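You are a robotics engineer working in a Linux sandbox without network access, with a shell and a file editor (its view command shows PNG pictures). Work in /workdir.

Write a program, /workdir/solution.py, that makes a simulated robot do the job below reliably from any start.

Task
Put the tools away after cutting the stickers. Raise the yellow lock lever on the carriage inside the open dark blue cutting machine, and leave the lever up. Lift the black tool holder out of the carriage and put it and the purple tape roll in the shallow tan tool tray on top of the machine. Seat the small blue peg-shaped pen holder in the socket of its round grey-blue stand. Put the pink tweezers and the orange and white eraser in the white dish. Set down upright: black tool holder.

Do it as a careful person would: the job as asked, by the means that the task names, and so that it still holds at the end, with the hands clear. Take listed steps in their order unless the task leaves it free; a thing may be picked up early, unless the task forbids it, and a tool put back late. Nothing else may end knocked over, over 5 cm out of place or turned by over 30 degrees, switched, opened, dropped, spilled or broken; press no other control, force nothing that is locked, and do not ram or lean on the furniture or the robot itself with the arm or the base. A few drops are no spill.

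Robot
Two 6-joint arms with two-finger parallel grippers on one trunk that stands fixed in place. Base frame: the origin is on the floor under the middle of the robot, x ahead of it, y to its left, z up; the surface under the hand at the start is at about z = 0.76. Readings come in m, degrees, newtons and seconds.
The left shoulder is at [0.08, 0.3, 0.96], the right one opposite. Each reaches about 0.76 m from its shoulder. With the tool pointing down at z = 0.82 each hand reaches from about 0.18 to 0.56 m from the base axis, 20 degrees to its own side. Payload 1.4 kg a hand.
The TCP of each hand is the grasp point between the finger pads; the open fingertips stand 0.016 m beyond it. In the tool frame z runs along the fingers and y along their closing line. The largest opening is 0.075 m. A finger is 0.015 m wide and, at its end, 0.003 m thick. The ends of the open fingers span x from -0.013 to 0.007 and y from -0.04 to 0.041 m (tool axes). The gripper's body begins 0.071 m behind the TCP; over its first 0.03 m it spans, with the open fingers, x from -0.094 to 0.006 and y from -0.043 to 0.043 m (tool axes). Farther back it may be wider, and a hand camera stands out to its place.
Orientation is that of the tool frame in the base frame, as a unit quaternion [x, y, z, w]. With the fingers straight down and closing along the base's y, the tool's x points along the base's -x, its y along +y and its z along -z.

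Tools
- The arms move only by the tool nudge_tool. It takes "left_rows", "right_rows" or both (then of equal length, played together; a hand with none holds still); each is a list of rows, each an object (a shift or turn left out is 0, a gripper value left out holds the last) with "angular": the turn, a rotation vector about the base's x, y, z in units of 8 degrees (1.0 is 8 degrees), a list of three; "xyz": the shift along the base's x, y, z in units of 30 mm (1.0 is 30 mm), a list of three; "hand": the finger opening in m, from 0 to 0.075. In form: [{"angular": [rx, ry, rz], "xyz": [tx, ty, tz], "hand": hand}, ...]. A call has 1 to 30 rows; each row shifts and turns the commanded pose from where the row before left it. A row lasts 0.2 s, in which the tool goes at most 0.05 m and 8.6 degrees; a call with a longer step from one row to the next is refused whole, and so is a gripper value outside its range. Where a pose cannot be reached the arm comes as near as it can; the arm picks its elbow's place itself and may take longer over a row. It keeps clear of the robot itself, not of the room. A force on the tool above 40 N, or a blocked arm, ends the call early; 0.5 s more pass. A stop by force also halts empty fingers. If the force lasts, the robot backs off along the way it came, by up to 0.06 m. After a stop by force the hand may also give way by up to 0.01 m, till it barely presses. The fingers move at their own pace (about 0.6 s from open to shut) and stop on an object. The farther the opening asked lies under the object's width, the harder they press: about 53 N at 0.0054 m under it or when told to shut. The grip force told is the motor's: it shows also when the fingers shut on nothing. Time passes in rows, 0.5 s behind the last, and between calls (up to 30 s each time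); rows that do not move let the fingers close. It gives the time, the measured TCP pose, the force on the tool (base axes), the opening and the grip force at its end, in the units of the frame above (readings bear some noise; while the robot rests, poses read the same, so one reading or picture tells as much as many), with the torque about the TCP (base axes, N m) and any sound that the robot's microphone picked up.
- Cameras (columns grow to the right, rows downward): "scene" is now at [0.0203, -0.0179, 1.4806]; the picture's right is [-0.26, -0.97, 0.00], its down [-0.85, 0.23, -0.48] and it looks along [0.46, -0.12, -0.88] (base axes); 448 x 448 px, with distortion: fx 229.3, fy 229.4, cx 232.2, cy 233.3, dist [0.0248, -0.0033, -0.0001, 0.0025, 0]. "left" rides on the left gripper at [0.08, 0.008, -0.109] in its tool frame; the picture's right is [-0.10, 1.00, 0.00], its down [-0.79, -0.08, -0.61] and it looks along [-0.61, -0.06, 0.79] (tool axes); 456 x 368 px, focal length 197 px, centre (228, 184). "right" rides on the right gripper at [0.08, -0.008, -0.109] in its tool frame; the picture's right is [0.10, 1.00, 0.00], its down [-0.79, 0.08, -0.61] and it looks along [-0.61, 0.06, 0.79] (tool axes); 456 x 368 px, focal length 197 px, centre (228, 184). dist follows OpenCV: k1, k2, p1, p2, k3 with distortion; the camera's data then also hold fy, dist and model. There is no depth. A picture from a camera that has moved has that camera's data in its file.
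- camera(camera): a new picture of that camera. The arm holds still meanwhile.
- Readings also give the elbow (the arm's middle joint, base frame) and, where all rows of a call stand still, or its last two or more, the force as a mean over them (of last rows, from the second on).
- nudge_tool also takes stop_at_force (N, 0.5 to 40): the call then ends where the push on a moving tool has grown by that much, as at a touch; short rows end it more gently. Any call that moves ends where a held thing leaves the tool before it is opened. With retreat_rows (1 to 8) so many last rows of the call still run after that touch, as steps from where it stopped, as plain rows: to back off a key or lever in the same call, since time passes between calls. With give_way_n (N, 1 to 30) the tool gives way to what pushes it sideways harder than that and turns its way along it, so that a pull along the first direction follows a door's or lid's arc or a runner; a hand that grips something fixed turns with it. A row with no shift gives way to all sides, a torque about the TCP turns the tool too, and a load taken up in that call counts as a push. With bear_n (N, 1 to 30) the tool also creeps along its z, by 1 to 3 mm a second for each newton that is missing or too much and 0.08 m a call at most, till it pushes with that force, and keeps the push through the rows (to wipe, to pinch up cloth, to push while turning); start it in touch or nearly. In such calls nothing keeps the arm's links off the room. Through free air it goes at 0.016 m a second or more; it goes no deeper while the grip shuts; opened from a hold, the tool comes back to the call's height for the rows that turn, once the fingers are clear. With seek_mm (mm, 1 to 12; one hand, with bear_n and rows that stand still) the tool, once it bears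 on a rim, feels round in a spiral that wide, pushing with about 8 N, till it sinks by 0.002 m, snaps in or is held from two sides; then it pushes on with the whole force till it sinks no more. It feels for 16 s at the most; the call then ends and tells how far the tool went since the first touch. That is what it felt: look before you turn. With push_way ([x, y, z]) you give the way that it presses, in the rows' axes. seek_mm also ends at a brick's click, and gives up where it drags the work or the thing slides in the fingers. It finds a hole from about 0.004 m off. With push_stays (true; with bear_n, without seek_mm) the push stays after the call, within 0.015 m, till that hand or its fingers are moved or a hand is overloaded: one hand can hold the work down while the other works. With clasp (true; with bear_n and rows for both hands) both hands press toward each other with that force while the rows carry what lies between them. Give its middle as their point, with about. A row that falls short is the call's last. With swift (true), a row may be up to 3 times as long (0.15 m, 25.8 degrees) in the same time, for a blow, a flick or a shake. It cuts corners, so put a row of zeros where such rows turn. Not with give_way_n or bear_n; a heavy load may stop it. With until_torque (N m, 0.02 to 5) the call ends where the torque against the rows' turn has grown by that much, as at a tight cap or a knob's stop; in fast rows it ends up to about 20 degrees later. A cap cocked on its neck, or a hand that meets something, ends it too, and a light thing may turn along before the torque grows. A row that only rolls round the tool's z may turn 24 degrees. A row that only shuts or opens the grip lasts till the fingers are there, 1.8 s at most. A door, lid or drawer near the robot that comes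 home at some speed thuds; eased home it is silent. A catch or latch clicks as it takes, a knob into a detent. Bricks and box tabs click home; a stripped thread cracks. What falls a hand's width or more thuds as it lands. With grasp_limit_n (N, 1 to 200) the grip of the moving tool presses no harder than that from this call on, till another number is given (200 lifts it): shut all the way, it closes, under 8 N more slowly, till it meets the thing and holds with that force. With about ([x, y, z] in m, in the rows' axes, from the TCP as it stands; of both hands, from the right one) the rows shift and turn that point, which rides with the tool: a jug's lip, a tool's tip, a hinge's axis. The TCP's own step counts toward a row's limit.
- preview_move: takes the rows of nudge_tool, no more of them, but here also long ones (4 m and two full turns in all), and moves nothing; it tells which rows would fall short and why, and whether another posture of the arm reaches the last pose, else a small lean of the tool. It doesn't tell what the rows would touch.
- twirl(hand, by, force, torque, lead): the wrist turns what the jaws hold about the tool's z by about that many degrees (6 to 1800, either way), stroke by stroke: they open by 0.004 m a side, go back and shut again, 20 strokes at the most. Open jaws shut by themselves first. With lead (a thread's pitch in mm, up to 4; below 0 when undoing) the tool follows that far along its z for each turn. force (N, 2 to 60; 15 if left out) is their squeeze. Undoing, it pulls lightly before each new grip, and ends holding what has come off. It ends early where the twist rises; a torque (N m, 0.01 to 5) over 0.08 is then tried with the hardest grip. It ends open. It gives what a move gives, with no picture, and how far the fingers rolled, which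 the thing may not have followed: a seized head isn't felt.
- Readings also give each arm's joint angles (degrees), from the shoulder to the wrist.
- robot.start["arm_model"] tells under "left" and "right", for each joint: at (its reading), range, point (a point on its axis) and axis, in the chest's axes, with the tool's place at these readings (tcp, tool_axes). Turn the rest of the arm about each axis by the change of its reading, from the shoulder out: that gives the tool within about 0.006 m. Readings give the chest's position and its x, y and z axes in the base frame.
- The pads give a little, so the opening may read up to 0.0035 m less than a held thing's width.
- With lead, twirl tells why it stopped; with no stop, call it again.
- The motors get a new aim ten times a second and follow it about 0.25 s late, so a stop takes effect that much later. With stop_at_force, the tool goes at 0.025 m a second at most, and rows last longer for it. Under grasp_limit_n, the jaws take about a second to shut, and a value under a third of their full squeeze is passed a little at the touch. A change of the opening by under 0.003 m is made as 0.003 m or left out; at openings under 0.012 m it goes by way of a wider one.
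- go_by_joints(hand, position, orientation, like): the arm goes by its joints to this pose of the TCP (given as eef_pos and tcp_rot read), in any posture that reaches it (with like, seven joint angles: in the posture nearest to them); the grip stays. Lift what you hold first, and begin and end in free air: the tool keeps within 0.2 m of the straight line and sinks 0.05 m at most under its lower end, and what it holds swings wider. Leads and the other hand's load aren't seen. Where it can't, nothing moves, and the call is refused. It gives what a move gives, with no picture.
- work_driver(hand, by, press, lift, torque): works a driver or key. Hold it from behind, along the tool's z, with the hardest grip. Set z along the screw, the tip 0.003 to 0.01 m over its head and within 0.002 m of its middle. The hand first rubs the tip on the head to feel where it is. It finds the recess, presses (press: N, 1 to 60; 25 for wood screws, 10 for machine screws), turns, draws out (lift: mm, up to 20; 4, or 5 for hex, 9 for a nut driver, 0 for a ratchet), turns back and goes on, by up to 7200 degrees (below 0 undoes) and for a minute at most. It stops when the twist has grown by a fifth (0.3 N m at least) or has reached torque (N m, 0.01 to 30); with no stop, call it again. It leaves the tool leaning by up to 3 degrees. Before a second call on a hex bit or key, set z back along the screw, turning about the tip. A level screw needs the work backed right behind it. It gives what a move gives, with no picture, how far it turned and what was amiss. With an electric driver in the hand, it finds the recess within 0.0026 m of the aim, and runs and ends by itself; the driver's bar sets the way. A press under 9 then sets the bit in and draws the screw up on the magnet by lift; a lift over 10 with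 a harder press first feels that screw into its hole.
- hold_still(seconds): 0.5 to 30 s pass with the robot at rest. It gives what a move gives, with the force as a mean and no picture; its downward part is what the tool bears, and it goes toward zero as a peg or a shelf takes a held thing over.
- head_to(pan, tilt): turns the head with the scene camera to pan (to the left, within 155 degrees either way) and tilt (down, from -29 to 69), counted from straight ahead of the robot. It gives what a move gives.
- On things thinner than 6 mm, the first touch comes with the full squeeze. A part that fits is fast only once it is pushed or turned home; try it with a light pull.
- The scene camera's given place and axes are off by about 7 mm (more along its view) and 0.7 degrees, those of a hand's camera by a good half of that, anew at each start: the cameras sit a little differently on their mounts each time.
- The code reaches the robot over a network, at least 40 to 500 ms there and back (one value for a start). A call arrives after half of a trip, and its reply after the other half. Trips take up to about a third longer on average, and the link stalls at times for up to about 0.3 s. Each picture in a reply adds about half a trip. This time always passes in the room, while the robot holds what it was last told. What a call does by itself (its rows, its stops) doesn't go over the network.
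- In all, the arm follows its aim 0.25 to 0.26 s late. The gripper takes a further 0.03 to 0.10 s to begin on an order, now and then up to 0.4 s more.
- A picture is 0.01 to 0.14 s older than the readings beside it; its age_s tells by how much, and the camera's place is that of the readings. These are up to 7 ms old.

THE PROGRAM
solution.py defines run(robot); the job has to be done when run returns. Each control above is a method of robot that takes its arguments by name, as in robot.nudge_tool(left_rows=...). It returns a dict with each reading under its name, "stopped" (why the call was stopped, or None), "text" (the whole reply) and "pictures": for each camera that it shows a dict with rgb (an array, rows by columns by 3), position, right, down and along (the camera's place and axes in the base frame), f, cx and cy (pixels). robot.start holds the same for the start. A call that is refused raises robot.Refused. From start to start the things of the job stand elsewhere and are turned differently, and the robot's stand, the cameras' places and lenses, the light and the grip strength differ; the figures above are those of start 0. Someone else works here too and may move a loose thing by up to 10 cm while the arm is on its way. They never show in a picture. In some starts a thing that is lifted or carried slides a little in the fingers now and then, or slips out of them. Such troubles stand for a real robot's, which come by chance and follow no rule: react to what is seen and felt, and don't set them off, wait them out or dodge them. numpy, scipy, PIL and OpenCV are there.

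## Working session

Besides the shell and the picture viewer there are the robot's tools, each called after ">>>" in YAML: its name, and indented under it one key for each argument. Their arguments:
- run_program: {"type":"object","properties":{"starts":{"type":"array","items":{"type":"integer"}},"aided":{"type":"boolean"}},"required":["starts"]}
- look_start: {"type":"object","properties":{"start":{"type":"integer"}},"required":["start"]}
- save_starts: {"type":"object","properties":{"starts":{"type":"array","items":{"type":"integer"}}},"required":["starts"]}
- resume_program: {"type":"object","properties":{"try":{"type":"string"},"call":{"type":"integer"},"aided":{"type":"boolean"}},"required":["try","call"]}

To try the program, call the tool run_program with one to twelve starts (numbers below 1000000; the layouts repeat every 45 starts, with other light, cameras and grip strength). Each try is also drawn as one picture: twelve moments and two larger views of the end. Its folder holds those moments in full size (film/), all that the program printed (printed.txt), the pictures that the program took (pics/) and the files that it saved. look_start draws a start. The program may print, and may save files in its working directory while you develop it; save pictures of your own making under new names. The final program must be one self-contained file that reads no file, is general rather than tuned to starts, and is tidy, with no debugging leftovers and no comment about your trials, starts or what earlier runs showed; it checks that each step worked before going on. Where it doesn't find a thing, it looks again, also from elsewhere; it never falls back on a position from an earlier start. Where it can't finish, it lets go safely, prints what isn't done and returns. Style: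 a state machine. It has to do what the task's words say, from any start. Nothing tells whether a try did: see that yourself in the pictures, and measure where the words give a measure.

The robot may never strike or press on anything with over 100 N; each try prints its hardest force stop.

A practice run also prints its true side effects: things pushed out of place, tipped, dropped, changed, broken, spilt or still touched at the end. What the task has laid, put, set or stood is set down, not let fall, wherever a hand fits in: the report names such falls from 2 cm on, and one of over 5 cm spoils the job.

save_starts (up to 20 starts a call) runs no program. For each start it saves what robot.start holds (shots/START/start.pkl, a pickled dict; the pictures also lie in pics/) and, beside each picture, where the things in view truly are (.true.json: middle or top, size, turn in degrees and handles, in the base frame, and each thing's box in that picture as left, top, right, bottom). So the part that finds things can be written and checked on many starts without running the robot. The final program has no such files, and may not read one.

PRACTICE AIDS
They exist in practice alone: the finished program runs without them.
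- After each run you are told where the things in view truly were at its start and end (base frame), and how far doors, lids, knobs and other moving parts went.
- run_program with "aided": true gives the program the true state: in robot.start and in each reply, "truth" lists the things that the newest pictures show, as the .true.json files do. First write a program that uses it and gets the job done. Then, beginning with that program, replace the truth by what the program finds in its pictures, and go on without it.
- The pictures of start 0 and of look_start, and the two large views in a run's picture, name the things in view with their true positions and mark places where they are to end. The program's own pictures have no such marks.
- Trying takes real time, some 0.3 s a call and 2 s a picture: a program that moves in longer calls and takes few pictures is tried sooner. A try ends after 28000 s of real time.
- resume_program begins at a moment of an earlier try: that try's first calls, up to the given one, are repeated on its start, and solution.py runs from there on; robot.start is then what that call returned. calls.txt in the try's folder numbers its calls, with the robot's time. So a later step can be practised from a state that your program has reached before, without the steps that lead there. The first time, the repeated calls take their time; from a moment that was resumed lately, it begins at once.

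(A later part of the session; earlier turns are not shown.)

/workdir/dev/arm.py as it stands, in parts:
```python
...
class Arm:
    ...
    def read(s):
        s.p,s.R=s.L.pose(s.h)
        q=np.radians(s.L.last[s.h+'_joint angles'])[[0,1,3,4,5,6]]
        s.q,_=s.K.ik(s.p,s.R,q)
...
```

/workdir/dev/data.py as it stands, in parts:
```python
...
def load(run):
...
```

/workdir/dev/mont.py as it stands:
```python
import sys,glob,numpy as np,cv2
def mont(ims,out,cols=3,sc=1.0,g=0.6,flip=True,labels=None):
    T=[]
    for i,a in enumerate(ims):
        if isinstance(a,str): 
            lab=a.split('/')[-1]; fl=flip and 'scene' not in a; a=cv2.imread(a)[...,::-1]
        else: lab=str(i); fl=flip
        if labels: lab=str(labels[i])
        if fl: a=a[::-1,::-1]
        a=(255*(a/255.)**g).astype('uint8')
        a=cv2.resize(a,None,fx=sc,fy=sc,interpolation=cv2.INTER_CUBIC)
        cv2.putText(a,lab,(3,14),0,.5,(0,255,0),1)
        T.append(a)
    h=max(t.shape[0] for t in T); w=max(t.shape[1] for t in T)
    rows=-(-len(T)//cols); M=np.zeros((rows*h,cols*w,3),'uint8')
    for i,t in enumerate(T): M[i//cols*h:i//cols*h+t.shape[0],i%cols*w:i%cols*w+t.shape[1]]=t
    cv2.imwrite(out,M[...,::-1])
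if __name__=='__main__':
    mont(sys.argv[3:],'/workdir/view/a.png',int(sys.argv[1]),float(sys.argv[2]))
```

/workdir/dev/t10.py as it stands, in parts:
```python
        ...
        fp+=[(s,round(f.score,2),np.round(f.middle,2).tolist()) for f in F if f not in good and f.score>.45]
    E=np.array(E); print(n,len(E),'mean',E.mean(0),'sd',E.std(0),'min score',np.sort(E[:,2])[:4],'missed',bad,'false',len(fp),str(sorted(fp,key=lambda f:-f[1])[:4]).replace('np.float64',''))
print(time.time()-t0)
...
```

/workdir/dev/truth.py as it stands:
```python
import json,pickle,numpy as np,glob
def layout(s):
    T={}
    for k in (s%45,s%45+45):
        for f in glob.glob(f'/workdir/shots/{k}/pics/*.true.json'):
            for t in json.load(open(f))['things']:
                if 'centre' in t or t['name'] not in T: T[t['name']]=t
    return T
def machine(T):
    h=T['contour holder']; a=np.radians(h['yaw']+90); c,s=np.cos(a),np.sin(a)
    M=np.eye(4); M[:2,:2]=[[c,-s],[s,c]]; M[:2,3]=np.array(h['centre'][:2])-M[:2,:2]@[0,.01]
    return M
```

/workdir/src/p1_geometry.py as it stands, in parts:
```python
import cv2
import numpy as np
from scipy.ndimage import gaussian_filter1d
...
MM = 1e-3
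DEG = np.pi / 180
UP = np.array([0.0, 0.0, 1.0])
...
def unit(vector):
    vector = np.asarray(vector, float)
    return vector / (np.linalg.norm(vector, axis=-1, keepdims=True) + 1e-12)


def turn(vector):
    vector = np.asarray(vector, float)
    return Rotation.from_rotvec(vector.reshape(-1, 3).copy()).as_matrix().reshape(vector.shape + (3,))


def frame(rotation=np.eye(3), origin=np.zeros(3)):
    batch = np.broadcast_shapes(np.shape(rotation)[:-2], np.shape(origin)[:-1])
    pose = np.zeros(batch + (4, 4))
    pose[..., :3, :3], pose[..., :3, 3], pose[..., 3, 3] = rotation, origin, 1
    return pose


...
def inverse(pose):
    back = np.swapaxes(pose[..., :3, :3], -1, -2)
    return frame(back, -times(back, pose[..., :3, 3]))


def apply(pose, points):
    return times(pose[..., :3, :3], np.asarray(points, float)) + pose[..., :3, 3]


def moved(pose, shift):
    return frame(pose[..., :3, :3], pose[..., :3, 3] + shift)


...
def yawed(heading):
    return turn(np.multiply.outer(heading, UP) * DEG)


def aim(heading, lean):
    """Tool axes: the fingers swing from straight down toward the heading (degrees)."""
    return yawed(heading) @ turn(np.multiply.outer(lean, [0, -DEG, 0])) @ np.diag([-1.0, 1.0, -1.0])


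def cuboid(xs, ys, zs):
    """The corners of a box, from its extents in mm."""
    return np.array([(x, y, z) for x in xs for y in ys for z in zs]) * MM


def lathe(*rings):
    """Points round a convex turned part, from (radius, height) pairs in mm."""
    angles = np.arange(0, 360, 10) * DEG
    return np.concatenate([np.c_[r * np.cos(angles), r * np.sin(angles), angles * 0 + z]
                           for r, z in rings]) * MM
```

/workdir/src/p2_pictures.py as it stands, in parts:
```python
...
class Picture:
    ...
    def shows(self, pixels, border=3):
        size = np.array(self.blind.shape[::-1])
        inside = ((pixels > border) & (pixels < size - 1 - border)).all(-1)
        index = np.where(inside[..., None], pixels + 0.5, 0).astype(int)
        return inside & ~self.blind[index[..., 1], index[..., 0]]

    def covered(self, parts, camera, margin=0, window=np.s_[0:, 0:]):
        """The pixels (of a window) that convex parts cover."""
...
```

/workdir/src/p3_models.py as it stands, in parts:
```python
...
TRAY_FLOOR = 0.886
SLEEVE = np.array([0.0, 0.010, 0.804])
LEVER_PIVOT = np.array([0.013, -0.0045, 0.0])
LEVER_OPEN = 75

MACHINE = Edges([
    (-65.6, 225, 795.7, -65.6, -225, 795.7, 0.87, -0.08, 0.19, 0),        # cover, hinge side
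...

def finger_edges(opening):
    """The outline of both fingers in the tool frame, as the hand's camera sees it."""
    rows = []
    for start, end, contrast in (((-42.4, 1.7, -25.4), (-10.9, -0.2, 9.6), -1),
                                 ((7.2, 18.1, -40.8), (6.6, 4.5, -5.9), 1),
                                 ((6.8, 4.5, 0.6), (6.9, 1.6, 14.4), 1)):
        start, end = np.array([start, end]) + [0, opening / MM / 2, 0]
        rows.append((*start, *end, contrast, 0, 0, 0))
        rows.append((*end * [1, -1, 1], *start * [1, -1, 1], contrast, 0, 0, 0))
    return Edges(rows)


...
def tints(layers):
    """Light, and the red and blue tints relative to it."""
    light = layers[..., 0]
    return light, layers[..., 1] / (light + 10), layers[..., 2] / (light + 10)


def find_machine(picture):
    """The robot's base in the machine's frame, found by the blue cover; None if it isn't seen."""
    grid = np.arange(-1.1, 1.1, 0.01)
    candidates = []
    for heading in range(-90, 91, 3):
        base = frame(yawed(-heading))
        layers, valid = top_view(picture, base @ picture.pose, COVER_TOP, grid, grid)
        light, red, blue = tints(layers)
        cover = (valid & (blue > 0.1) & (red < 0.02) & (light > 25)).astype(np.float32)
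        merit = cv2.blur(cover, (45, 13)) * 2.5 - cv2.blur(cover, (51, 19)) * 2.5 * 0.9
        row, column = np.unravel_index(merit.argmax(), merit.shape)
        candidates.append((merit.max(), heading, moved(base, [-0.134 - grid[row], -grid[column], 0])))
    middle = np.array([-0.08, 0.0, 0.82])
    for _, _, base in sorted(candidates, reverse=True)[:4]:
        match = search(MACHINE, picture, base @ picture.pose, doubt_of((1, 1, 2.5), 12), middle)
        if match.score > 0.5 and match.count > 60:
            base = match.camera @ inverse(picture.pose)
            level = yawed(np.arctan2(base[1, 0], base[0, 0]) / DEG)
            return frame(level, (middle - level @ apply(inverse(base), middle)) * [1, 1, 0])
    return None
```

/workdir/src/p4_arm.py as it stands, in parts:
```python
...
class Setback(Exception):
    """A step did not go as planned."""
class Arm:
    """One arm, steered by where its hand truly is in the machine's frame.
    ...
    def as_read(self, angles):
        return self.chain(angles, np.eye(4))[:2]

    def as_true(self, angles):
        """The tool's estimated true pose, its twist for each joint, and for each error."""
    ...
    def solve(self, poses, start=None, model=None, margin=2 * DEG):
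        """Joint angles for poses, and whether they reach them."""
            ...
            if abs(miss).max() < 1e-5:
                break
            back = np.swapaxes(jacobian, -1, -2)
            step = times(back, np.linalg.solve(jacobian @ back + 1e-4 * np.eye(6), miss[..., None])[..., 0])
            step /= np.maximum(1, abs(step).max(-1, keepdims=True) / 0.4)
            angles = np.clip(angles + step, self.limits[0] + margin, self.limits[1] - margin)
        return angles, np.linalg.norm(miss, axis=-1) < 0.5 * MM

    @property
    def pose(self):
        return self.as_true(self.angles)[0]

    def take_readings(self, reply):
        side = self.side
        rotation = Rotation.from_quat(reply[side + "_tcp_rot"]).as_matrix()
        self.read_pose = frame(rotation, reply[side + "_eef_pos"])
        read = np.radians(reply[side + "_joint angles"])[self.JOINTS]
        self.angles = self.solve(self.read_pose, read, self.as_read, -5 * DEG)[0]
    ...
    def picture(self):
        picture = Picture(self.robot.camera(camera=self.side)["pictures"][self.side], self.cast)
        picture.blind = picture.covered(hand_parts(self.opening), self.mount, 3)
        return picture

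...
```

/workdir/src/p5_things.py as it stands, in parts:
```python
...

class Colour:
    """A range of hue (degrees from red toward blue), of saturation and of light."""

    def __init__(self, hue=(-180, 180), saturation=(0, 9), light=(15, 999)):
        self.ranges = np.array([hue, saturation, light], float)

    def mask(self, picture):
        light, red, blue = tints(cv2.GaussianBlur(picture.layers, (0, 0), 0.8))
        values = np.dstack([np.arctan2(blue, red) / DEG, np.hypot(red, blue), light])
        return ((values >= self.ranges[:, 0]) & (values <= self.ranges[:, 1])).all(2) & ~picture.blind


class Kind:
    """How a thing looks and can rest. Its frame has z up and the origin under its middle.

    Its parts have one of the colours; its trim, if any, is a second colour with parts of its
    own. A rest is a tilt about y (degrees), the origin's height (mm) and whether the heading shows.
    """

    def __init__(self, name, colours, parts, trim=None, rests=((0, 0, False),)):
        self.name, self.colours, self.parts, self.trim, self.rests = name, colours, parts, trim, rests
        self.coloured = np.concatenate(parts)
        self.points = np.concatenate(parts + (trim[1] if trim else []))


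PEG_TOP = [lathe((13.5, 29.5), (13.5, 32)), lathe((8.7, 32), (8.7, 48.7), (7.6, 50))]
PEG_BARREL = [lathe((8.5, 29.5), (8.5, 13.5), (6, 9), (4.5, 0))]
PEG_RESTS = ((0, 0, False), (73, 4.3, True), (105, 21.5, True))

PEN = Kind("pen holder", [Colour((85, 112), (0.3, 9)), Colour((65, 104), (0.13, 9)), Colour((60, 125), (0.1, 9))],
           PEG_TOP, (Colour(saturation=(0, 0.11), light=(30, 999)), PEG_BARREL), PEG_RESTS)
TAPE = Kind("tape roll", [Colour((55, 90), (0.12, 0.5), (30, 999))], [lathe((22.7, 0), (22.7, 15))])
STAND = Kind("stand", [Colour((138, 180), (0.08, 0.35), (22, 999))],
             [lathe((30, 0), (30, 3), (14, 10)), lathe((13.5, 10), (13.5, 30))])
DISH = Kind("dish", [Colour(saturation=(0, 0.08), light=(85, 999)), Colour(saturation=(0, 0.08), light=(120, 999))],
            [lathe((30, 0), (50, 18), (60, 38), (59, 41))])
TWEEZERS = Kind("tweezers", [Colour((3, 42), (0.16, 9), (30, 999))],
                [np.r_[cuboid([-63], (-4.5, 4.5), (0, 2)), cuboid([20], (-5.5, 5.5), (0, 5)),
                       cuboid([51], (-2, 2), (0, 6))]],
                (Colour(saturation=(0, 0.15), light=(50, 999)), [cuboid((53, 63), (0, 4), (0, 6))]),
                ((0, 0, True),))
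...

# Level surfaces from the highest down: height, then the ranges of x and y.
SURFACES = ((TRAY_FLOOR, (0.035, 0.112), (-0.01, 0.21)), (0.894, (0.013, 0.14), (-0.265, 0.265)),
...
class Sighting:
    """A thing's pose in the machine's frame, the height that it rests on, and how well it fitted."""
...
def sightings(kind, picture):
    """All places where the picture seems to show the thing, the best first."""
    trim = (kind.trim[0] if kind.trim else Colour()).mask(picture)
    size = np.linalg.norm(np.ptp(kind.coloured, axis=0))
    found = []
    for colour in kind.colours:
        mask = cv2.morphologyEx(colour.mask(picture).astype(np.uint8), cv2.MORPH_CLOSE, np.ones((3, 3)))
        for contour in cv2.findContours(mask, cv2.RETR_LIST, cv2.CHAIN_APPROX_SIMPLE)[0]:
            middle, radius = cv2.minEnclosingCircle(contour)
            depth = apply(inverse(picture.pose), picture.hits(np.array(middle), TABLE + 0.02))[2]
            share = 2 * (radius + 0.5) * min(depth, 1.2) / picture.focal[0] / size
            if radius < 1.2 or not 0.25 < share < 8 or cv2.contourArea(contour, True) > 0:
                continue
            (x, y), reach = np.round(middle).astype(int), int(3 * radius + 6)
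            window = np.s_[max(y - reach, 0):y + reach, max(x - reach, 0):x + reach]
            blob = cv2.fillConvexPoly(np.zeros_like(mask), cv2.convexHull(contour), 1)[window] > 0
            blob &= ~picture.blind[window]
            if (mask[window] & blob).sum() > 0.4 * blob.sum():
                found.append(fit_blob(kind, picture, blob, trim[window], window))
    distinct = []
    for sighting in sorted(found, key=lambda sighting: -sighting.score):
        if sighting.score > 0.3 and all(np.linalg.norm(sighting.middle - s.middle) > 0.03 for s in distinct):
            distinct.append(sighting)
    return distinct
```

```bash
cd /workdir; cp -r src src_bak1; python - <<'E'
import re
s=open('src/p5_things.py').read()
a=s.index('class Colour:'); b=s.index('# Level surfaces')
s=s[:a]+'''class Colour:
    """A range of hue (degrees from red toward blue), of saturation and of light.

    A faint colour is one that the machine has too, so it only counts beside the machine.
    """

    def __init__(self, hue=(-180, 180), saturation=(0, 9), light=(15, 999), faint=False):
        self.ranges, self.faint = np.array([hue, saturation, light], float), faint

    def mask(self, picture):
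        light, red, blue = tints(cv2.GaussianBlur(picture.layers, (0, 0), 0.8))
        values = np.dstack([np.arctan2(blue, red) / DEG, np.hypot(red, blue), light])
        mask = ((values >= self.ranges[:, 0]) & (values <= self.ranges[:, 1])).all(2) & ~picture.blind
        return mask & ~picture.covered(MACHINE_PARTS, picture.pose, 1) if self.faint else mask


class Kind:
    """How a thing looks and can rest. Its frame has z up and the origin under its middle.

    Its parts have one of the colours; its trim, if any, is a second colour with parts of its
    own. A rest is a tilt about y (degrees), the origin's height (mm) and whether the heading shows.
    """

    def __init__(self, name, colours, parts, trim=None, rests=((0, 0, False),)):
        self.name, self.colours, self.parts, self.trim, self.rests = name, colours, parts, trim, rests
        self.coloured = np.concatenate(parts)
        self.all_parts = parts + (trim[1] if trim else [])
        self.points = np.concatenate(self.all_parts)


PEG_TOP = [lathe((13.5, 29.5), (13.5, 32)), lathe((8.7, 32), (8.7, 48.7), (7.6, 50))]
PEG_BARREL = [lathe((8.5, 29.5), (8.5, 13.5), (6, 9), (4.5, 0))]
PEG_RESTS = ((0, 0, False), (73, 4.3, True), (105, 21.5, True))

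HOLDER = Kind("black tool holder", [], PEG_TOP + PEG_BARREL, None, PEG_RESTS)
PEN = Kind("pen holder",
           [Colour((85, 112), (0.3, 9)), Colour((65, 104), (0.13, 9), faint=True),
            Colour((60, 125), (0.1, 9), faint=True)],
           PEG_TOP, (Colour(saturation=(0, 0.11), light=(30, 999)), PEG_BARREL), PEG_RESTS)
TAPE = Kind("tape roll", [Colour((55, 90), (0.12, 0.5), (30, 999))], [lathe((22.7, 0), (22.7, 15))])
STAND = Kind("stand", [Colour((138, 180), (0.08, 0.35), (22, 999))],
             [lathe((30, 0), (30, 3), (14, 10)), lathe((13.5, 10), (13.5, 30))])
DISH = Kind("dish", [Colour(saturation=(0, 0.08), light=(85, 999)), Colour(saturation=(0, 0.08), light=(120, 999))],
            [lathe((30, 0), (50, 18), (60, 38), (59, 41))])
TWEEZERS = Kind("tweezers", [Colour((3, 42), (0.16, 9), (30, 999))],
                [np.r_[cuboid([-63], (-4.5, 4.5), (0, 2)), cuboid([20], (-5.5, 5.5), (0, 5)),
                       cuboid([51], (-2, 2), (0, 6))]],
                (Colour(saturation=(0, 0.15), light=(50, 999)), [cuboid((53, 63), (0, 4), (0, 6))]),
                ((0, 0, True),))
ERASER = Kind("eraser", [Colour((-62, -20), (0.48, 9), (28, 999)), Colour((-48, -20), (0.36, 9), (75, 999))],
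              [cuboid((-29, 8), (-11.3, 11.3), (0, 12))],
              (Colour(saturation=(0, 0.15), light=(60, 999)), [cuboid((10, 31), (-10, 10), (0, 11))]),
              ((0, 0, True),))

'''+s[b:]
s=s.replace('''    found = []
    for colour in kind.colours:
''','''    found = []
    for colour in kind.colours:
        if any(sighting.score > 0.75 for sighting in found):
            break
''')
open('src/p5_things.py','w').write(s)
s=open('src/p3_models.py').read()
s=s.replace('''

def finger_edges''','''
MACHINE_PARTS = [cuboid((-203, -60), (-229, 229), (785, 796)),
                 np.r_[cuboid((-65, 140), (-266, 266), (760, 840)), cuboid((-40, 140), (-266, 266), [895])],
                 cuboid((22, 125), (-225, -28), (895, 927))]


def finger_edges''')
open('src/p3_models.py','w').write(s)
E
python dev/t10.py 2>&1 | cut -c1-1100
```

```text
pen holder 46 mean [1.24 1.57 0.81] sd [6.58 5.63 0.05] min score [0.69 0.72 0.75 0.75] missed [22] false 25 [(22, (0.76), [0.13, -0.05, 0.8]), (12, (0.7), [-0.18, 0.44, 0.78]), (44, (0.68), [0.03, -0.46, 0.77]), (7, (0.65), [-0.21, 0.43, 0.77])]
washi tape 47 mean [0.48 0.97 0.9 ] sd [1.32 2.16 0.09] min score [0.47 0.65 0.73 0.81] missed [] false 13 [(11, (0.52), [-0.32, 0.33, 0.77]), (15, (0.5), [-0.24, 0.18, 0.77]), (34, (0.5), [-0.21, 0.35, 0.77]), (14, (0.49), [-0.3, 0.3, 0.77])]
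holder stand 34 mean [0.65 0.46 0.88] sd [0.9  0.68 0.03] min score [0.82 0.82 0.83 0.84] missed [] false 0 []
sorting dish 40 mean [-5.9   2.35  0.75] sd [ 7.01 10.12  0.23] min score [0.36 0.37 0.37 0.39] missed [14, 15, 16, 20, 31, 35, 41] false 9 [(23, (0.48), [0.11, 0.44, 0.78]), (0, (0.47), [0.13, 0.44, 0.78]), (4, (0.47), [0.11, 0.44, 0.78]), (16, (0.47), [0.1, 0.44, 0.78])]
craft tweezers 40 mean [-0.66  1.89  0.73] sd [5.43 5.09 0.05] min score [0.63 0.64 0.64 0.65] missed [2, 47] false 11 [(30, (0.57), [0.06, -0.52, 0.76]), (27, (0.54), [-0.0, -0.5, 0.76]), (13, (0.51), [0.06, -0.43, 0.76]), (1, (0.48), [0.06, -0.42, 0.76])]
eraser 45 mean [ 0.43 -0.8   0.71] sd [4.84 3.13 0.08] min score [0.35 0.6  0.61 0.62] missed [47] false 0 []
22.455098867416382
pen holder: 0.93 [0 0] | 0.87 [0 0] | 0.96 [0 0] | 0.81 [0 0] | 0.75 [  5 -16] -152 | 0.90 [0 0] | 0.87 [0 0] | 0.89 [0 0] | 0.94 [0 0] | 0.81 [-1  2] 56 | 0.86 [-1  0] 62 | 0.88 [-1  0] 62 | 0.92 [0 0] | 0.90 [0 0] | 0.90 [0 0] | 0.84 [0 0] | 0.92 [0 0] | 0.89 [0 0] | 
washi tape: 0.97 [0 0] | 0.97 [0 0] | 0.95 [0 0] | 0.89 [0 1] | 0.91 [1 0] | 0.91 [0 0] | 0.95 [1 0] | 0.95 [1 0] | 0.96 [ 1 -1] | 0.94 [1 0] | 0.95 [1 0] | 0.93 [ 1 -1] | 0.89 [0 0] | 0.95 [1 0] | 0.92 [0 0] | 0.94 [1 0] | 0.94 [1 0] | 0.95 [0 0] | 
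holder stand: 0.99 [0 0] | 0.99 [1 0] | 0.98 [ 1 -1] | 0.95 [1 0] | 0.97 [0 0] | 0.97 [0 0] | 0.98 [0 0] | 0.98 [0 0] | 0.99 [0 0] | 0.98 [0 0] | 0.98 [0 0] | 0.98 [0 0] | 0.98 [0 0] | 0.98 [1 0] | 0.98 [0 0] | 0.97 [1 0] | 0.98 [0 0] | 0.98 [1 0] | 
sorting dish: 0.97 [1 0] | 0.97 [1 0] | 0.95 [0 0] | 0.96 [1 0] | 0.95 [0 0] | 0.96 [0 0] | 0.98 [0 0] | 0.98 [0 0] | 0.96 [1 0] | 0.98 [0 0] | 0.97 [1 0] | 0.95 [0 0] | 0.96 [1 0] | 0.97 [0 0] | 0.92 [ 3 -2] | 0.98 [0 0] | 0.99 [0 0] | 0.96 [0 0] | 
craft tweezers: 0.70 [ 0 11] -178 | 0.83 [0 1] 1 | 0.82 [0 2] -0 | 0.85 [1 0] -1 | 0.87 [1 2] 0 | 0.84 [0 0] 0 2nd 0.40 | 0.85 [0 1] 1 2nd 0.42 | 0.86 [1 1] 1 | 0.85 [2 2] 1 2nd 0.55 | 0.76 [-6 16] -179 | 0.84 [0 0] 1 | 0.83 [0 1] 1 | 0.88 [0 0] 0 2nd 0.58 | 0.85 [0 1] 0 | 0.82 [0 1] 0 | 0.82 [1 1] 0 2nd 0.63 | 0.85 [2 2] 0 | 0.70 [-5 -3] 178 2nd 0.32 | 
eraser: 0.83 [1 1] -1 | 0.84 [1 0] -1 | 0.87 [-1  2] -1 | 0.94 [1 2] -2 | 0.87 [ 0 -5] -3 | 0.93 [1 1] -3 | 0.92 [ 1 -2] 1 | 0.86 [ 4 -2] 2 | 0.89 [2 0] 2 | 0.90 [0 0] -1 2nd 0.38 | 0.94 [0 0] 0 | 0.94 [ 1 -1] -1 | 0.78 [-1  0] -0 | 0.86 [ 1 -1] -0 | 0.77 [31 53] 1 | 0.86 [ 0 -1] -2 2nd 0.46 | 0.93 [ 1 -1] 0 | 0.95 [ 0 -1] 2 | 
27.250208854675293
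```

```bash
cd /workdir; cat > src/p6_planning.py <<'E'


# ---------------------------------------------------------------- obstacles
# An obstacle is an upright prism: x, y, heading, half length, half width, ring, radius, top.
# It fills all within its radius of a rectangle or, if it is hollow, of a ring round that.

def block(xs, ys, top, place=np.eye(4)):
    middle = apply(place, [np.mean(xs) * MM, np.mean(ys) * MM, 0])
    return (*middle[:2], heading_of(place), (np.ptp(xs) / 2 - 4) * MM, (np.ptp(ys) / 2 - 4) * MM,
            0, 4 * MM, top * MM)


FURNITURE = [
    block((-2000, 2000), (-2000, 2000), 760),                                     # table
    block((-203, -50), (-229, 229), 795.5), block((-60, 140), (-230, 230), 792),  # cover, bed
    block((13, 140), (-230, 230), 886), block((13, 39), (-230, 230), 894),        # tray, its rim
    block((109, 140), (-230, 230), 894), block((13, 140), (206, 267), 895),
    block((13, 140), (-267, -6), 895), block((22, 125), (-225, -28), 927),        # control panel
    block((-70, 0), (230, 267), 845), block((-45, 140), (230, 267), 895),         # side panels
    block((-70, 0), (-267, -230), 845), block((-45, 140), (-267, -230), 895),
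    (*SLEEVE[:2], 0, 0, 0, 0, 13 * MM, 0.8335),
]
ROBOT_STAND = [((-70, 165), (-405, 405), 900), ((0, 130), (240, 360), 1010), ((0, 130), (-360, -240), 1010)]
DISH_SHAPE = np.array([(0, 5), (22, 5), (33, 8), (47, 20), (56, 39), (60, 41)]) * MM


def prisms(sighting):
    """A thing as obstacles."""
    if sighting.kind is DISH:
        return [(*sighting.middle[:2], 0, 0, 0, ring * MM, radius * MM, sighting.floor + top * MM)
                for ring, radius, top in ((0, 40, 6), (48, 8, 15), (53, 5, 27), (57.5, 3, 41))]
    level, rows = frame(yawed(heading_of(sighting.pose))), []
    for part in sighting.kind.all_parts:
        points = apply(inverse(level) @ sighting.pose, part)
        middle, half = (points.min(0) + points.max(0)) / 2, np.ptp(points, axis=0) / 2
        radius = half[:2].min()
        rows.append((*apply(level, middle)[:2], heading_of(level), *(half[:2] - radius), 0, radius,
                     middle[2] + half[2]))
    return rows


def gaps(poses, spheres, obstacles):
    """For each pose, the distance of each of the spheres that ride on it to the nearest obstacle."""
    x, y, heading, half_length, half_width, ring, radius, top = np.transpose(obstacles)
    points = apply(poses[..., None, :, :], spheres[:, :3])[..., None]
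    x, y, above = points[..., 0, :] - x, points[..., 1, :] - y, points[..., 2, :] - top
    cos, sin = np.cos(heading * DEG), np.sin(heading * DEG)
    beside = abs(np.hypot(np.maximum(abs(x * cos + y * sin) - half_length, 0),
                          np.maximum(abs(y * cos - x * sin) - half_width, 0)) - ring) - radius
    distance = np.hypot(np.maximum(beside, 0), np.maximum(above, 0)) + np.minimum(np.maximum(beside, above), 0)
    return distance.min(-1) - spheres[:, 3]


def hand_spheres(arm, opening):
    """Spheres (x, y, z, radius in the tool frame) that cover the hand, its camera and the wrist."""
    fingers = (((-5, 5), 1.5, 14, 2), ((-14, 4), 2, 4, 3), ((-21, 4), 3, -6, 3), ((-35, 2), 7, -25, 6),
               ((-48, 0), 11, -45, 9), ((-62, -30, -2), 13, -63, 11))
    rows = [(x, side * (opening / MM / 2 + y), z, radius)
            for xs, y, z, radius in fingers for x in xs for side in (-1, 1)]
    rows += [(x, y, -85, 15) for x in (-80, -44, -8) for y in (-32, 0, 32)]
    rows += [(-44, 0, -120, 33), (-44, 0, -165, 33), (-44, 0, -215, 45), (15, 0, -120, 10), (48, 0, -120, 10),
             (82, 8 * arm.sign, -112, 18)]
    return np.array(rows) * MM


# ---------------------------------------------------------------- planning

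class Grip:
    """How a kind of thing is held: across its y, with the pads at a spot along its x.

    Lengths are given in mm: the thing's width, the opening for going round it, and how far
    the fingertips stay above its foot. An oblong thing is gripped only along its length.
    """

    def __init__(self, width, opening, tips, force, spot=0, pad=(-1, 0, 9), oblong=False):
        self.width, self.opening, self.tips, self.spot = np.array([width, opening, tips, spot]) * MM
        self.force, self.pad, self.oblong = force, np.array(pad) * MM, oblong

    def choices(self):
        """Tool poses in the thing's frame, and a cost for each."""
        headings, rolls = ((0, 180), (-24, -12, 0, 12, 24)) if self.oblong else (range(0, 360, 10), [0])
        heading, lean, roll = np.array(list(product(headings, range(-40, 69, 3), rolls))).T
        rotation = yawed(heading) @ turn(np.outer(roll, [DEG, 0, 0])) @ aim(0, lean)
        origin = [self.spot, 0, 0] - rotation @ self.pad
        corners = cuboid((-7, 7), np.array([-1, 1]) * (self.width / MM / 2 + 2), [16])
        origin[:, 2] = self.tips - (rotation[:, 2] @ corners.T).min(1)
        return frame(rotation, origin), (roll / 10) ** 2

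    def squared(self, held):
        """The thing's pose in the tool frame once the fingers have pushed it into line."""
        spot = np.array([self.spot, 0, self.tips])
        across = np.array([0, np.sign(held[1, 1]) if self.oblong else 1, 0])
        up = unit(held[:3, 2] * [1, 0, 1])
        rotation = np.c_[np.cross(across, up), across, up]
        return frame(rotation, apply(held, spot) * [1, 0, 1] - rotation @ spot)


GRIPS = {
    HOLDER: Grip(17.4, 32, 32.5, 200),
    PEN: Grip(17.4, 40, 32.5, 200),
    TAPE: Grip(45.5, 68, 1.5, 20),
    TWEEZERS: Grip(10.5, 30, 0.5, 200, spot=5, pad=(3, 0, 13), oblong=True),
    ERASER: Grip(22.5, 45, 1.5, 20, spot=-2, oblong=True),
}


def spread(centres, tilts=(0,), shifts=((0, 0),)):
    """Poses round the centres: at every heading, tilted about their y and shifted (mm) along their x and y."""
    rows = np.array([(*centre, *shift, tilt, heading) for centre, shift, tilt, heading
                     in product(centres, shifts, tilts, range(0, 360, 10))])
    level = frame(yawed(rows[:, 6]), rows[:, :3])
    return level @ frame(turn(np.outer(rows[:, 5], [0, DEG, 0])), rows[:, 3:6] * [MM, MM, 0]), rows[:, 5]


def lowered(poses, kind, surface):
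    """The poses moved down or up until the thing touches the surface, a function of places."""
    points = kind.points
    if GRIPS[kind].oblong:
        points = np.linspace(points, points * [0, 1, 1], 12).reshape(-1, 3)
    points = apply(poses[:, None], points)
    return moved(poses, np.outer((surface(points) - points[..., 2]).max(1), UP))


def goals(kind, things):
    """The poses in which a thing may be let go where it belongs, and a cost for each."""
    if kind is PEN:
        poses = spread([things[STAND].pose[:3, 3] + 4 * MM * UP])[0]
        return poses, np.zeros(len(poses))
    if kind is HOLDER:
        poses = spread([(x, y, TRAY_FLOOR) for x in (0.060, 0.070) for y in (0.04, 0.16)])[0]
        return poses, (0.07 - poses[:, 0, 3]) / 0.02
    if kind is TAPE:
        ys = np.array([0.045, 0.07, 0.1, 0.13, 0.155])
        ys = ys[abs(ys - things[HOLDER].middle[1]) > 0.07] if HOLDER in things else ys
        poses, tilts = spread([(0.072, y, TRAY_FLOOR) for y in ys], (-26, -19, -12, -6, 0))
        return lowered(poses, kind, lambda points: TRAY_FLOOR), (tilts / 12) ** 2
    dish = things[DISH]

    def bowl(points):
        radius = np.linalg.norm(points[..., :2] - dish.middle[:2], axis=-1)
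        return dish.floor + np.interp(radius, *DISH_SHAPE.T, right=0)

    if kind is TWEEZERS:
        poses, tilts = spread([dish.middle], (-24, -17, -10, 10, 17, 24), product((-22, 22), (-11, 11)))
    else:
        poses, tilts = spread([dish.middle], (-20, -10, 0, 10, 20), ((0, -15), (0, 0), (0, 15)))
    poses = lowered(poses, kind, bowl)
    costs = (poses[:, 2, 3] - poses[:, 2, 3].min()) / 0.006
    if kind is ERASER and TWEEZERS in things:
        ends = apply((inverse(things[TWEEZERS].pose) @ poses)[:, None], [(-0.04, 0, 0), (0.04, 0, 0)])[..., 1]
        apart = abs(ends).min(1) * (ends.prod(1) > 0)
        costs += np.maximum(0.024 - apart, 0) / 0.006
    return poses[costs < 5], costs[costs < 5]


def rate(arm, poses, opening, obstacles):
    """What speaks against each tool pose: obstacles, a strained arm, a poor view. Inf rules it out."""
    costs = np.full(len(poses), np.inf)
    shoulder = apply(arm.base @ arm.chest, arm.hubs[1])
    near = np.nonzero((np.linalg.norm(apply(poses, WRIST) - shoulder, axis=1) < 0.61) & (poses[:, 2, 2] < 0))[0]
    spheres = hand_spheres(arm, opening)
    room = gaps(poses[near], spheres, obstacles) / np.clip(spheres[:, 3], 2 * MM, 6 * MM)
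    near, room = near[room.min(1) > -0.3], room[room.min(1) > -0.3]
    if len(near):
        angles, reached = arm.solve(poses[near], arm.facing(poses[near]))
        above, reached_above = arm.solve(moved(poses[near], 0.05 * UP), angles)
        view = unit((poses[near] @ arm.mount)[:, :2, 2])
        toward = unit([-0.06, 0] - poses[near, :2, 3] * [1, 0.6] + 0.15 * view)
        cost = (3 * np.exp(-room).sum(1) + np.maximum(arm.strain(angles), arm.strain(above))
                + (1 - (view * toward).sum(1)) + ((np.arccos(-poses[near, 2, 2]) / DEG - 25) / 30) ** 2)
        costs[near] = np.where(reached & reached_above, cost, np.inf)
    return costs


def plan_release(arm, kind, held, targets, obstacles):
    """The cost and the tool pose of the best way to set down a thing with this pose in the hand."""
    poses = targets[0] @ inverse(held)
    costs = targets[1] + rate(arm, poses, GRIPS[kind].width + 8 * MM, obstacles)
    return costs.min(), poses[costs.argmin()]


def plan_grasp(arms, sighting, targets, obstacles):
    """The best arm and tool pose for taking a thing so that it can be set down at a target, or None."""
    grip = GRIPS[sighting.kind]
    choices, costs = grip.choices()
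    poses = sighting.pose @ choices
    options = [(cost, number, arm.side, arm) for arm in arms
               for number, cost in enumerate(costs + rate(arm, poses, grip.opening, obstacles)) if cost < np.inf]
    best, plan, tried = np.inf, None, set()
    for cost, number, _, arm in sorted(options):
        held = grip.squared(inverse(choices[number]))
        key = (arm, *np.round(held[:3, 2], 2))
        if key not in tried and cost + options_floor(options) < best:
            tried.add(key)
            total = cost + plan_release(arm, sighting.kind, held, targets, obstacles)[0]
            if total < best:
                best, plan = total, (arm, poses[number])
    return plan


def options_floor(options):
    return 0.5


def plan_route(arm, angles, spheres, obstacles):
    """Postures that take the hand to these joint angles, no higher than it needs to keep clear."""
    ends = np.array([arm.angles, angles])
    poses = arm.as_true(ends)[0]
    best, route = -np.inf, None
    for height in (0, 0.86, 0.9, 0.94, 0.98, 1.02, 1.06, 1.1):
        raised = arm.solve(moved(poses, np.outer(np.maximum(height - poses[:, 2, 3], 0), UP)), ends)[0]
        corners = np.array([ends[0], *raised, ends[1]])
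        room = gaps(arm.as_true(np.linspace(corners[:-1], corners[1:], 24, axis=1))[0], spheres, obstacles).min(-1)
        margin = min(room[1].min() - 0.025, room[0].min() - min(room[0, 0], 0.025) + 3 * MM,
                     room[2].min() - min(room[2, -1], 0.025) + 3 * MM)
        if margin > best:
            best, route = margin, corners[1:]
        if margin >= 0:
            break
    if best < -0.02:
        raise Setback(f"the {arm.side} arm has no clear way there")
    return route
E
python - <<'E'
s=open('/workdir/src/p1_geometry.py').read()
s=s.replace("import cv2\n","from itertools import product\n\nimport cv2\n")
s=s.replace('''def aim(heading''','''def heading_of(pose):
    return np.arctan2(pose[1, 0], pose[0, 0]) / DEG


def aim(heading''')
open('/workdir/src/p1_geometry.py','w').write(s)
s=open('/workdir/src/p3_models.py').read()
s=s.replace("yawed(np.arctan2(base[1, 0], base[0, 0]) / DEG)","yawed(heading_of(base))")
s=s.replace("LEVER_OPEN = 75\n","LEVER_OPEN = 75\nWRIST = np.array([-0.044, 0.0, -0.165])\n")
open('/workdir/src/p3_models.py','w').write(s)
s=open('/workdir/src/p4_arm.py').read()
s=s.replace('''    @property
    def pose(self):''','''    def facing(self, poses):
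        """An easy posture turned toward each pose, to start solving from."""
        x, y, _ = np.moveaxis(apply(inverse(self.base @ self.chest) @ poses, WRIST) - self.hubs[0], -1, 0)
        return self.zero + np.multiply.outer(np.arctan2(y, x) * self.axes[0, 2] - self.zero[0], np.eye(6)[0])

    def strain(self, angles):
        """A cost that grows near the joints' limits and near a stretched or singular posture."""
        margins = np.minimum(angles - self.limits[0], self.limits[1] - angles)
        jacobian = self.as_read(angles)[1] * np.array([0.2, 0.2, 0.2, 1, 1, 1])[:, None]
        weakest = np.linalg.svd(jacobian, compute_uv=False)[..., -1]
        return 5 * np.exp(-margins / (6 * DEG)).sum(-1) + (0.04 / (weakest + 1e-3)) ** 2

    @property
    def pose(self):''')
open('/workdir/src/p4_arm.py','w').write(s)
E
cat > dev/t12.py <<'E'
from core import *
import time,types
K={'contour holder':HOLDER,'washi tape':TAPE,'pen holder':PEN,'craft tweezers':TWEEZERS,'eraser':ERASER,'holder stand':STAND,'sorting dish':DISH}
def world(s):
    T=layout(s); B=inverse(machine(T)); S=pickle.load(open(f'/workdir/shots/{s}/start.pkl','rb')); r=types.SimpleNamespace(start=S); A=[Arm(r,h) for h in('left','right')]
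    for a in A: a.base=B
    th={}
    for n,k in K.items():
        t=T.get(n,{})
        if k is STAND: th[k]=Sighting(k,frame(origin=[-.239,.1,.76]),.76,1); continue
        if 'centre' not in t: continue
        P=B@frame(yawed(t['yaw']),[*t['centre'][:2],.804 if k is HOLDER else .76])
        if t['tilt']>45: P=P@frame(yawed(60))@frame(turn([0,73*DEG,0]),[-.024,0,.0043])
        th[k]=Sighting(k,P,.76,1)
    return A,th
def desc(P): 
    z=P[:3,2]; h=np.degrees(np.arctan2(-P[0,1],P[1,1])); l=np.degrees(np.arctan2(z[:2]@[np.cos(h*DEG),np.sin(h*DEG)],-z[2])); return '%d/%d'%(h,l)+('/r%d'%np.degrees(np.arcsin(P[2,1])) if abs(P[2,1])>.05 else '')
if __name__=='__main__':
  for s in map(int,sys.argv[1:]):
    A,th=world(s); t0=time.time(); out=[]
    for k in (HOLDER,TAPE,PEN,TWEEZERS,ERASER):
        if k not in th or (k in(TWEEZERS,ERASER) and DISH not in th): out.append('-'); continue
        obs=FURNITURE+[block(*b,A[0].base) for b in ROBOT_STAND]+[p for o in th.values() if o.kind is not k for p in prisms(o)]
        G=goals(k,th); pl=plan_grasp(A,th[k],G,obs)
        if pl is None: out.append(k.name+' NONE'); continue
        a,P=pl; held=GRIPS[k].squared(inverse(P)@th[k].pose); c,Q=plan_release(a,k,held,G,obs)
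        out.append('%s %s(%.0f)>%s(%.0f)'%(a.side[0],desc(P),rate(a,P[None],GRIPS[k].opening,obs)[0],desc(Q),c)); th[k]=Sighting(k,Q@held,.76,1)
    print(s,' | '.join(out),'%.0fs'%(time.time()-t0),flush=True)
E
(python dev/t12.py $(seq 0 2 44) > /tmp/o1 &  python dev/t12.py $(seq 1 2 44) > /tmp/o2; wait) 2>&1 | tail; sort -n /tmp/o1 /tmp/o2
```

```text
0 r 0/59(4)>9/59(2) | l -50/38(3)>-19/50(4) | l -41/23(0)>-19/23(0) | r -1/34(5)>40/17(1) | r -42/-9(5)>40/-9(12) 4s
1 l 0/65(5)>-10/65(4) | l -80/50(5)>-19/69(7) | l -39/26(0)>-19/26(0) | r 83/35(4)>40/17(1) | r 58/26(3)>40/26(9) 3s
2 black tool holder NONE | l -98/35(3)>-40/40(3) | l -114/33(1)>160/-40(2) | r -74/43(5)>-40/68(8) | eraser NONE 3s
3 l 0/65(5)>-10/65(4) | l -44/50(4)>-19/69(7) | l -27/23(0)>-19/23(1) | r 97/35(5)>29/17(1) | r -34/26(3)>29/26(10) 3s
4 l 0/62(4)>-10/61(3) | l -43/43(3)>-19/63(6) | l -54/23(0)>-19/23(0) | tweezers NONE | r -100/31(4)>49/22(1) 4s
5 l 0/65(5)>-10/65(4) | l -22/50(4)>-19/69(7) | l -26/23(0)>-19/23(1) | r 111/31(5)>40/14(1) | r 38/26(3)>40/26(10) 3s
6 l 0/56(4)>9/55(2) | l -20/37(3)>-10/44(3) | l -33/26(0)>-19/26(0) | - | r 21/14(6)>50/24(2) 4s
7 l 0/62(4)>-10/61(4) | l -18/46(3)>-10/65(7) | l -20/26(0)>-19/26(0) | r 87/31(6)>40/14(1) | r 18/26(3)>40/26(9) 3s
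8 l 0/65(5)>-10/65(4) | l -17/50(4)>-19/69(7) | l -39/26(0)>-19/26(0) | r 99/29(6)>29/19(1) | r -18/26(3)>30/26(9) 4s
9 l 0/56(4)>9/55(2) | l -39/38(3)>-10/44(3) | l -55/19(0)>-19/20(0) | - | r 3/32(3)>59/22(1) 3s
10 l 0/59(4)>-10/59(2) | l -30/43(3)>-19/55(4) | l -56/19(0)>-19/19(0) | r 76/29(4)>50/12(0) | r -9/26(3)>50/26(9) 3s
11 l 0/56(4)>-19/56(2) | l -48/38(3)>-19/50(4) | l -69/20(0)>-19/20(0) | r 80/31(4)>49/14(1) | r 13/-9(5)>40/-9(12) 4s
12 black tool holder NONE | l -16/47(4)>-10/73(11) | l -11/26(0)>-19/26(1) | r 103/34(5)>29/17(0) | r -46/26(3)>29/26(9) 3s
13 l 0/65(5)>-10/65(4) | l -26/50(4)>-19/69(7) | l -35/26(0)>-19/26(0) | r 45/35(4)>40/17(1) | r 103/23(3)>40/23(9) 3s
14 l 0/65(5)>-10/65(4) | l -25/50(4)>-19/69(7) | l -30/23(0)>-19/23(1) | r 63/38(4)>30/21(1) | r -31/35(4)>30/34(10) 3s
15 l 0/65(5)>-10/65(4) | l -45/50(4)>-19/69(7) | l -18/26(0)>-19/26(0) | r 0/35(4)>30/17(1) | r -31/26(3)>29/26(10) 4s
16 l 0/62(4)>-10/61(3) | l -36/44(3)>-19/63(6) | l -47/23(0)>-19/23(0) | r -64/31(5)>40/14(1) | r -92/26(4)>40/26(9) 4s
17 l 0/56(4)>-19/56(2) | l -65/38(3)>-19/50(4) | l -43/23(0)>-19/23(0) | r 77/34(5)>40/17(1) | r -40/20(4)>40/19(9) 4s
18 l 0/62(4)>-10/61(3) | l -34/44(3)>-19/63(6) | l -39/23(0)>-19/23(0) | r 72/35(4)>40/17(1) | r -10/11(5)>40/11(10) 3s
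19 l 0/65(5)>-10/65(4) | l -31/50(4)>-19/69(7) | l -32/26(0)>-19/26(0) | r -31/35(4)>29/17(0) | r -7/29(3)>30/29(9) 3s
20 black tool holder NONE | l -22/47(3)>-10/73(11) | l -49/29(1)>-19/29(1) | r -39/38(4)>30/21(1) | r 51/29(3)>30/29(10) 4s
21 l 0/56(4)>9/55(2) | l -47/38(3)>-10/44(3) | l -15/-19(0)>50/-19(1) | r -13/-9(8)>59/7(1) | r 49/26(3)>59/26(9) 4s
22 black tool holder NONE | l -23/46(3)>-10/73(11) | l -29/26(0)>-19/26(1) | r -21/35(4)>29/17(0) | r -5/26(3)>30/26(9) 2s
23 l 0/62(4)>-10/61(3) | l -42/44(3)>-19/63(6) | l -8/-20(1)>-19/52(1) | r 107/35(5)>40/17(1) | r 52/26(3)>40/26(10) 3s
24 l 0/65(5)>-10/65(4) | l -29/50(4)>-19/69(7) | l -25/26(0)>-19/26(0) | r -100/-22(14)>89/-4(1) | r -62/23(3)>89/23(10) 3s
25 l 0/56(4)>9/55(2) | l -29/38(3)>-10/44(3) | l -35/23(0)>0/23(0) | l -136/31(6)>-40/48(2) | eraser NONE 4s
26 l 0/56(4)>-69/56(2) | l -121/32(3)>-30/37(3) | l -7/-19(0)>19/-19(1) | - | eraser NONE 3s
27 l 0/65(5)>-10/65(4) | l -27/50(4)>-19/69(7) | l -18/26(0)>-19/26(0) | r 8/35(4)>40/17(0) | r -70/26(4)>40/26(9) 3s
28 l 0/59(4)>-10/59(2) | l -29/43(3)>-19/55(4) | l -27/23(0)>-19/23(0) | r -12/34(4)>40/17(1) | r 101/26(3)>40/26(9) 4s
29 l 0/59(4)>-10/59(2) | l -31/44(3)>-19/55(4) | l -40/23(0)>-19/23(0) | r 35/31(4)>50/14(1) | r 74/26(3)>49/26(9) 4s
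30 l 0/56(4)>-19/56(2) | l -48/38(3)>-19/50(4) | l -47/23(0)>-19/23(0) | r 79/35(6)>50/17(0) | r -78/26(4)>49/26(9) 4s
31 l 0/65(5)>-10/65(4) | l -30/50(4)>-19/69(7) | l -18/26(0)>-19/26(0) | r -67/35(5)>40/17(1) | r -62/26(3)>40/26(10) 4s
32 l 0/65(5)>-10/65(4) | l -25/50(4)>-19/69(7) | l -20/26(0)>-19/26(0) | r 37/35(4)>29/17(1) | r -33/26(3)>30/26(9) 3s
33 l 0/59(4)>-10/59(2) | l -53/43(3)>-19/55(4) | l -34/23(0)>-19/23(0) | r 88/35(4)>49/18(1) | r 13/29(3)>49/29(10) 3s
34 l 0/56(4)>9/55(1) | l -39/31(3)>-19/37(2) | l -39/23(0)>-50/23(1) | - | r -31/-25(4)>40/-5(3) 4s
35 l 0/65(5)>-10/65(4) | l -51/50(4)>-19/69(7) | l -31/26(0)>-19/26(0) | r 13/35(4)>30/18(1) | r 13/29(3)>30/29(10) 4s
36 l 0/59(4)>-10/59(2) | l -33/44(3)>-19/55(4) | l -38/20(0)>-19/19(0) | r 15/31(4)>50/14(0) | r -14/23(3)>49/23(9) 3s
37 l 0/65(5)>-10/65(4) | l -19/50(4)>-19/69(7) | l -22/26(0)>-19/26(0) | r 29/35(4)>29/17(1) | r 22/26(3)>29/26(10) 3s
38 l 0/59(4)>-10/59(3) | l -62/46(4)>-19/58(5) | l -26/23(0)>-19/23(0) | r -14/19(5)>40/37(1) | r -40/26(3)>40/26(9) 4s
39 l 0/56(4)>-19/56(2) | l -81/38(3)>-19/50(4) | l -52/26(0)>-19/26(0) | r 106/31(5)>40/14(1) | r -20/-10(5)>40/-9(12) 4s
40 l 0/62(4)>-10/61(3) | l -40/43(3)>-19/63(6) | l -27/23(0)>-19/23(0) | r 88/29(5)>40/12(1) | r 87/20(4)>40/20(10) 4s
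41 l 0/65(5)>-10/65(4) | l -24/50(4)>-19/69(7) | l -26/26(0)>-19/26(0) | r -17/38(4)>29/21(1) | r -56/26(3)>29/26(10) 3s
42 l 0/59(4)>-10/59(2) | l -26/44(3)>-19/55(4) | l -26/22(0)>-19/23(0) | r 68/35(4)>49/17(1) | r -33/23(3)>49/23(9) 4s
43 l 0/56(4)>-19/56(2) | l -48/38(3)>-19/50(4) | l -61/20(0)>-19/19(0) | - | r 63/31(3)>49/22(1) 4s
44 l 0/59(4)>-10/59(2) | l -55/44(3)>-19/55(4) | l -40/23(0)>-19/23(0) | r -51/29(5)>50/12(1) | r 15/26(3)>49/26(9) 4s
```

```bash
cd /workdir; cat > dev/t13.py <<'E'
from t12 import *
for s in (2,12,20,22,1):
    A,th=world(s); print(s,A[0].base[:2,3],[apply(a.base@a.chest,a.hubs[1]).round(3) for a in A])
    g=GRIPS[HOLDER]; ch,_=g.choices()
    for a in A:
        out=[]
        for lean in (56,59,62,65,68):
            C=[c for c in ch if abs(c[2,2]+np.cos(lean*DEG))<1e-3 and c[2,0]<0]; best=[]
            for x,y in product((.054,.06,.07),(.02,.04,.1,.16,.18)):
                P=frame(origin=[x,y,.886])@np.array(C); q,ok=a.solve(P,a.facing(P)); c=np.where(ok,a.strain(q),99); i=c.argmin(); best.append((round(c[i],1),x,y,desc(P[i]),round(q[i,2]/DEG)))
            out.append(min(best))
        print('  ',a.side,str(out).replace('np.float64',''))
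A,th=world(1); a=A[0]; g=GRIPS[HOLDER]; ch,_=g.choices(); obs=FURNITURE
for c in ch:
    P=th[HOLDER].pose@c
    if desc(P).split('/')[0] in('0','19','20') and P[2,2]>-.55 and P[2,0]<0: r=gaps(P,hand_spheres(a,.032),obs); print(desc(P),'cam %.1f'%(r[-1]*1e3),'min fing %.1f'%(r[:-1].min()*1e3),r[:-1].argmin())
A,th=world(4); print({k.name:(v.middle.round(3),round(heading_of(v.pose))) for k,v in th.items()},[apply(a.base@a.chest,a.hubs[1]).round(3) for a in A])
E
python dev/t13.py
```

```text
2 [-0.53  0.45] [array([-0.26,  0.6 ,  0.96]), array([-0.68,  0.18,  0.96])]
   left [((0.3), 0.054, 0.16, '-50/56', 96), ((0.3), 0.054, 0.1, '-59/59', 83), ((0.2), 0.054, 0.18, '-50/62', 108), ((0.2), 0.054, 0.16, '-50/65', 107), ((0.2), 0.054, 0.16, '-50/68', 110)]
   right [((99.0), 0.054, 0.02, '0/56', 27), ((99.0), 0.054, 0.02, '0/59', 27), ((99.0), 0.054, 0.02, '0/62', 27), ((99.0), 0.054, 0.02, '0/65', 27), ((99.0), 0.054, 0.02, '0/68', 27)]
12 [-0.73 -0.05] [array([-0.65,  0.25,  0.96]), array([-0.65, -0.35,  0.96])]
   left [((99.0), 0.054, 0.02, '0/56', 27), ((99.0), 0.054, 0.02, '0/59', 27), ((99.0), 0.054, 0.02, '0/62', 27), ((3.9), 0.054, 0.18, '-10/65', 29), ((1.3), 0.054, 0.18, '-10/68', 40)]
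   right [((99.0), 0.054, 0.02, '0/56', 27), ((99.0), 0.054, 0.02, '0/59', 27), ((99.0), 0.054, 0.02, '0/62', 27), ((99.0), 0.054, 0.02, '0/65', 27), ((99.0), 0.054, 0.02, '0/68', 27)]
20 [-0.73 -0.05] [array([-0.65,  0.26,  0.96]), array([-0.65, -0.35,  0.96])]
   left [((99.0), 0.054, 0.02, '0/56', 27), ((99.0), 0.054, 0.02, '0/59', 27), ((99.0), 0.054, 0.02, '0/62', 27), ((3.9), 0.054, 0.18, '-10/65', 29), ((1.3), 0.054, 0.18, '-10/68', 40)]
   right [((99.0), 0.054, 0.02, '0/56', 27), ((99.0), 0.054, 0.02, '0/59', 27), ((99.0), 0.054, 0.02, '0/62', 27), ((99.0), 0.054, 0.02, '0/65', 27), ((99.0), 0.054, 0.02, '0/68', 27)]
22 [-0.73 -0.05] [array([-0.65,  0.25,  0.96]), array([-0.65, -0.35,  0.96])]
   left [((99.0), 0.054, 0.02, '0/56', 27), ((99.0), 0.054, 0.02, '0/59', 27), ((99.0), 0.054, 0.02, '0/62', 27), ((3.8), 0.054, 0.18, '-10/65', 29), ((1.3), 0.054, 0.18, '-10/68', 40)]
   right [((99.0), 0.054, 0.02, '0/56', 27), ((99.0), 0.054, 0.02, '0/59', 27), ((99.0), 0.054, 0.02, '0/62', 27), ((99.0), 0.054, 0.02, '0/65', 27), ((99.0), 0.054, 0.02, '0/68', 27)]
1 [-0.68 -0.  ] [array([-0.6 ,  0.3 ,  0.96]), array([-0.6 , -0.3 ,  0.96])]
   left [((1.5), 0.054, 0.18, '-10/56', 41), ((0.9), 0.054, 0.18, '-10/59', 50), ((0.6), 0.054, 0.18, '-10/61', 57), ((0.5), 0.054, 0.16, '-10/65', 61), ((0.4), 0.054, 0.16, '-10/68', 66)]
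   right [((99.0), 0.054, 0.02, '0/56', 27), ((99.0), 0.054, 0.02, '0/59', 27), ((99.0), 0.054, 0.02, '0/62', 27), ((99.0), 0.054, 0.02, '0/65', 27), ((99.0), 0.054, 0.02, '0/68', 30)]
0/59 cam 24.6 min fing 4.7 0
0/62 cam 16.9 min fing 4.7 0
0/65 cam 9.1 min fing 4.8 0
0/68 cam 1.4 min fing 4.9 0
20/59 cam 24.6 min fing -0.9 0
20/62 cam 16.9 min fing -0.9 0
20/65 cam 9.1 min fing -0.8 0
20/68 cam 1.4 min fing -0.7 0
{'black tool holder': (array([0.  , 0.01, 0.83]), -90), 'tape roll': (array([-0.21,  0.3 ,  0.77]), -163), 'pen holder': (array([-0.34,  0.26,  0.79]), -35), 'tweezers': (array([-0.21, -0.24,  0.76]), -9), 'eraser': (array([-0.36, -0.41,  0.77]), 80), 'stand': (array([-0.24,  0.1 ,  0.78]), 0), 'dish': (array([-0.17, -0.36,  0.78]), 176)} [array([-0.55,  0.35,  0.96]), array([-0.55, -0.25,  0.96])]
```

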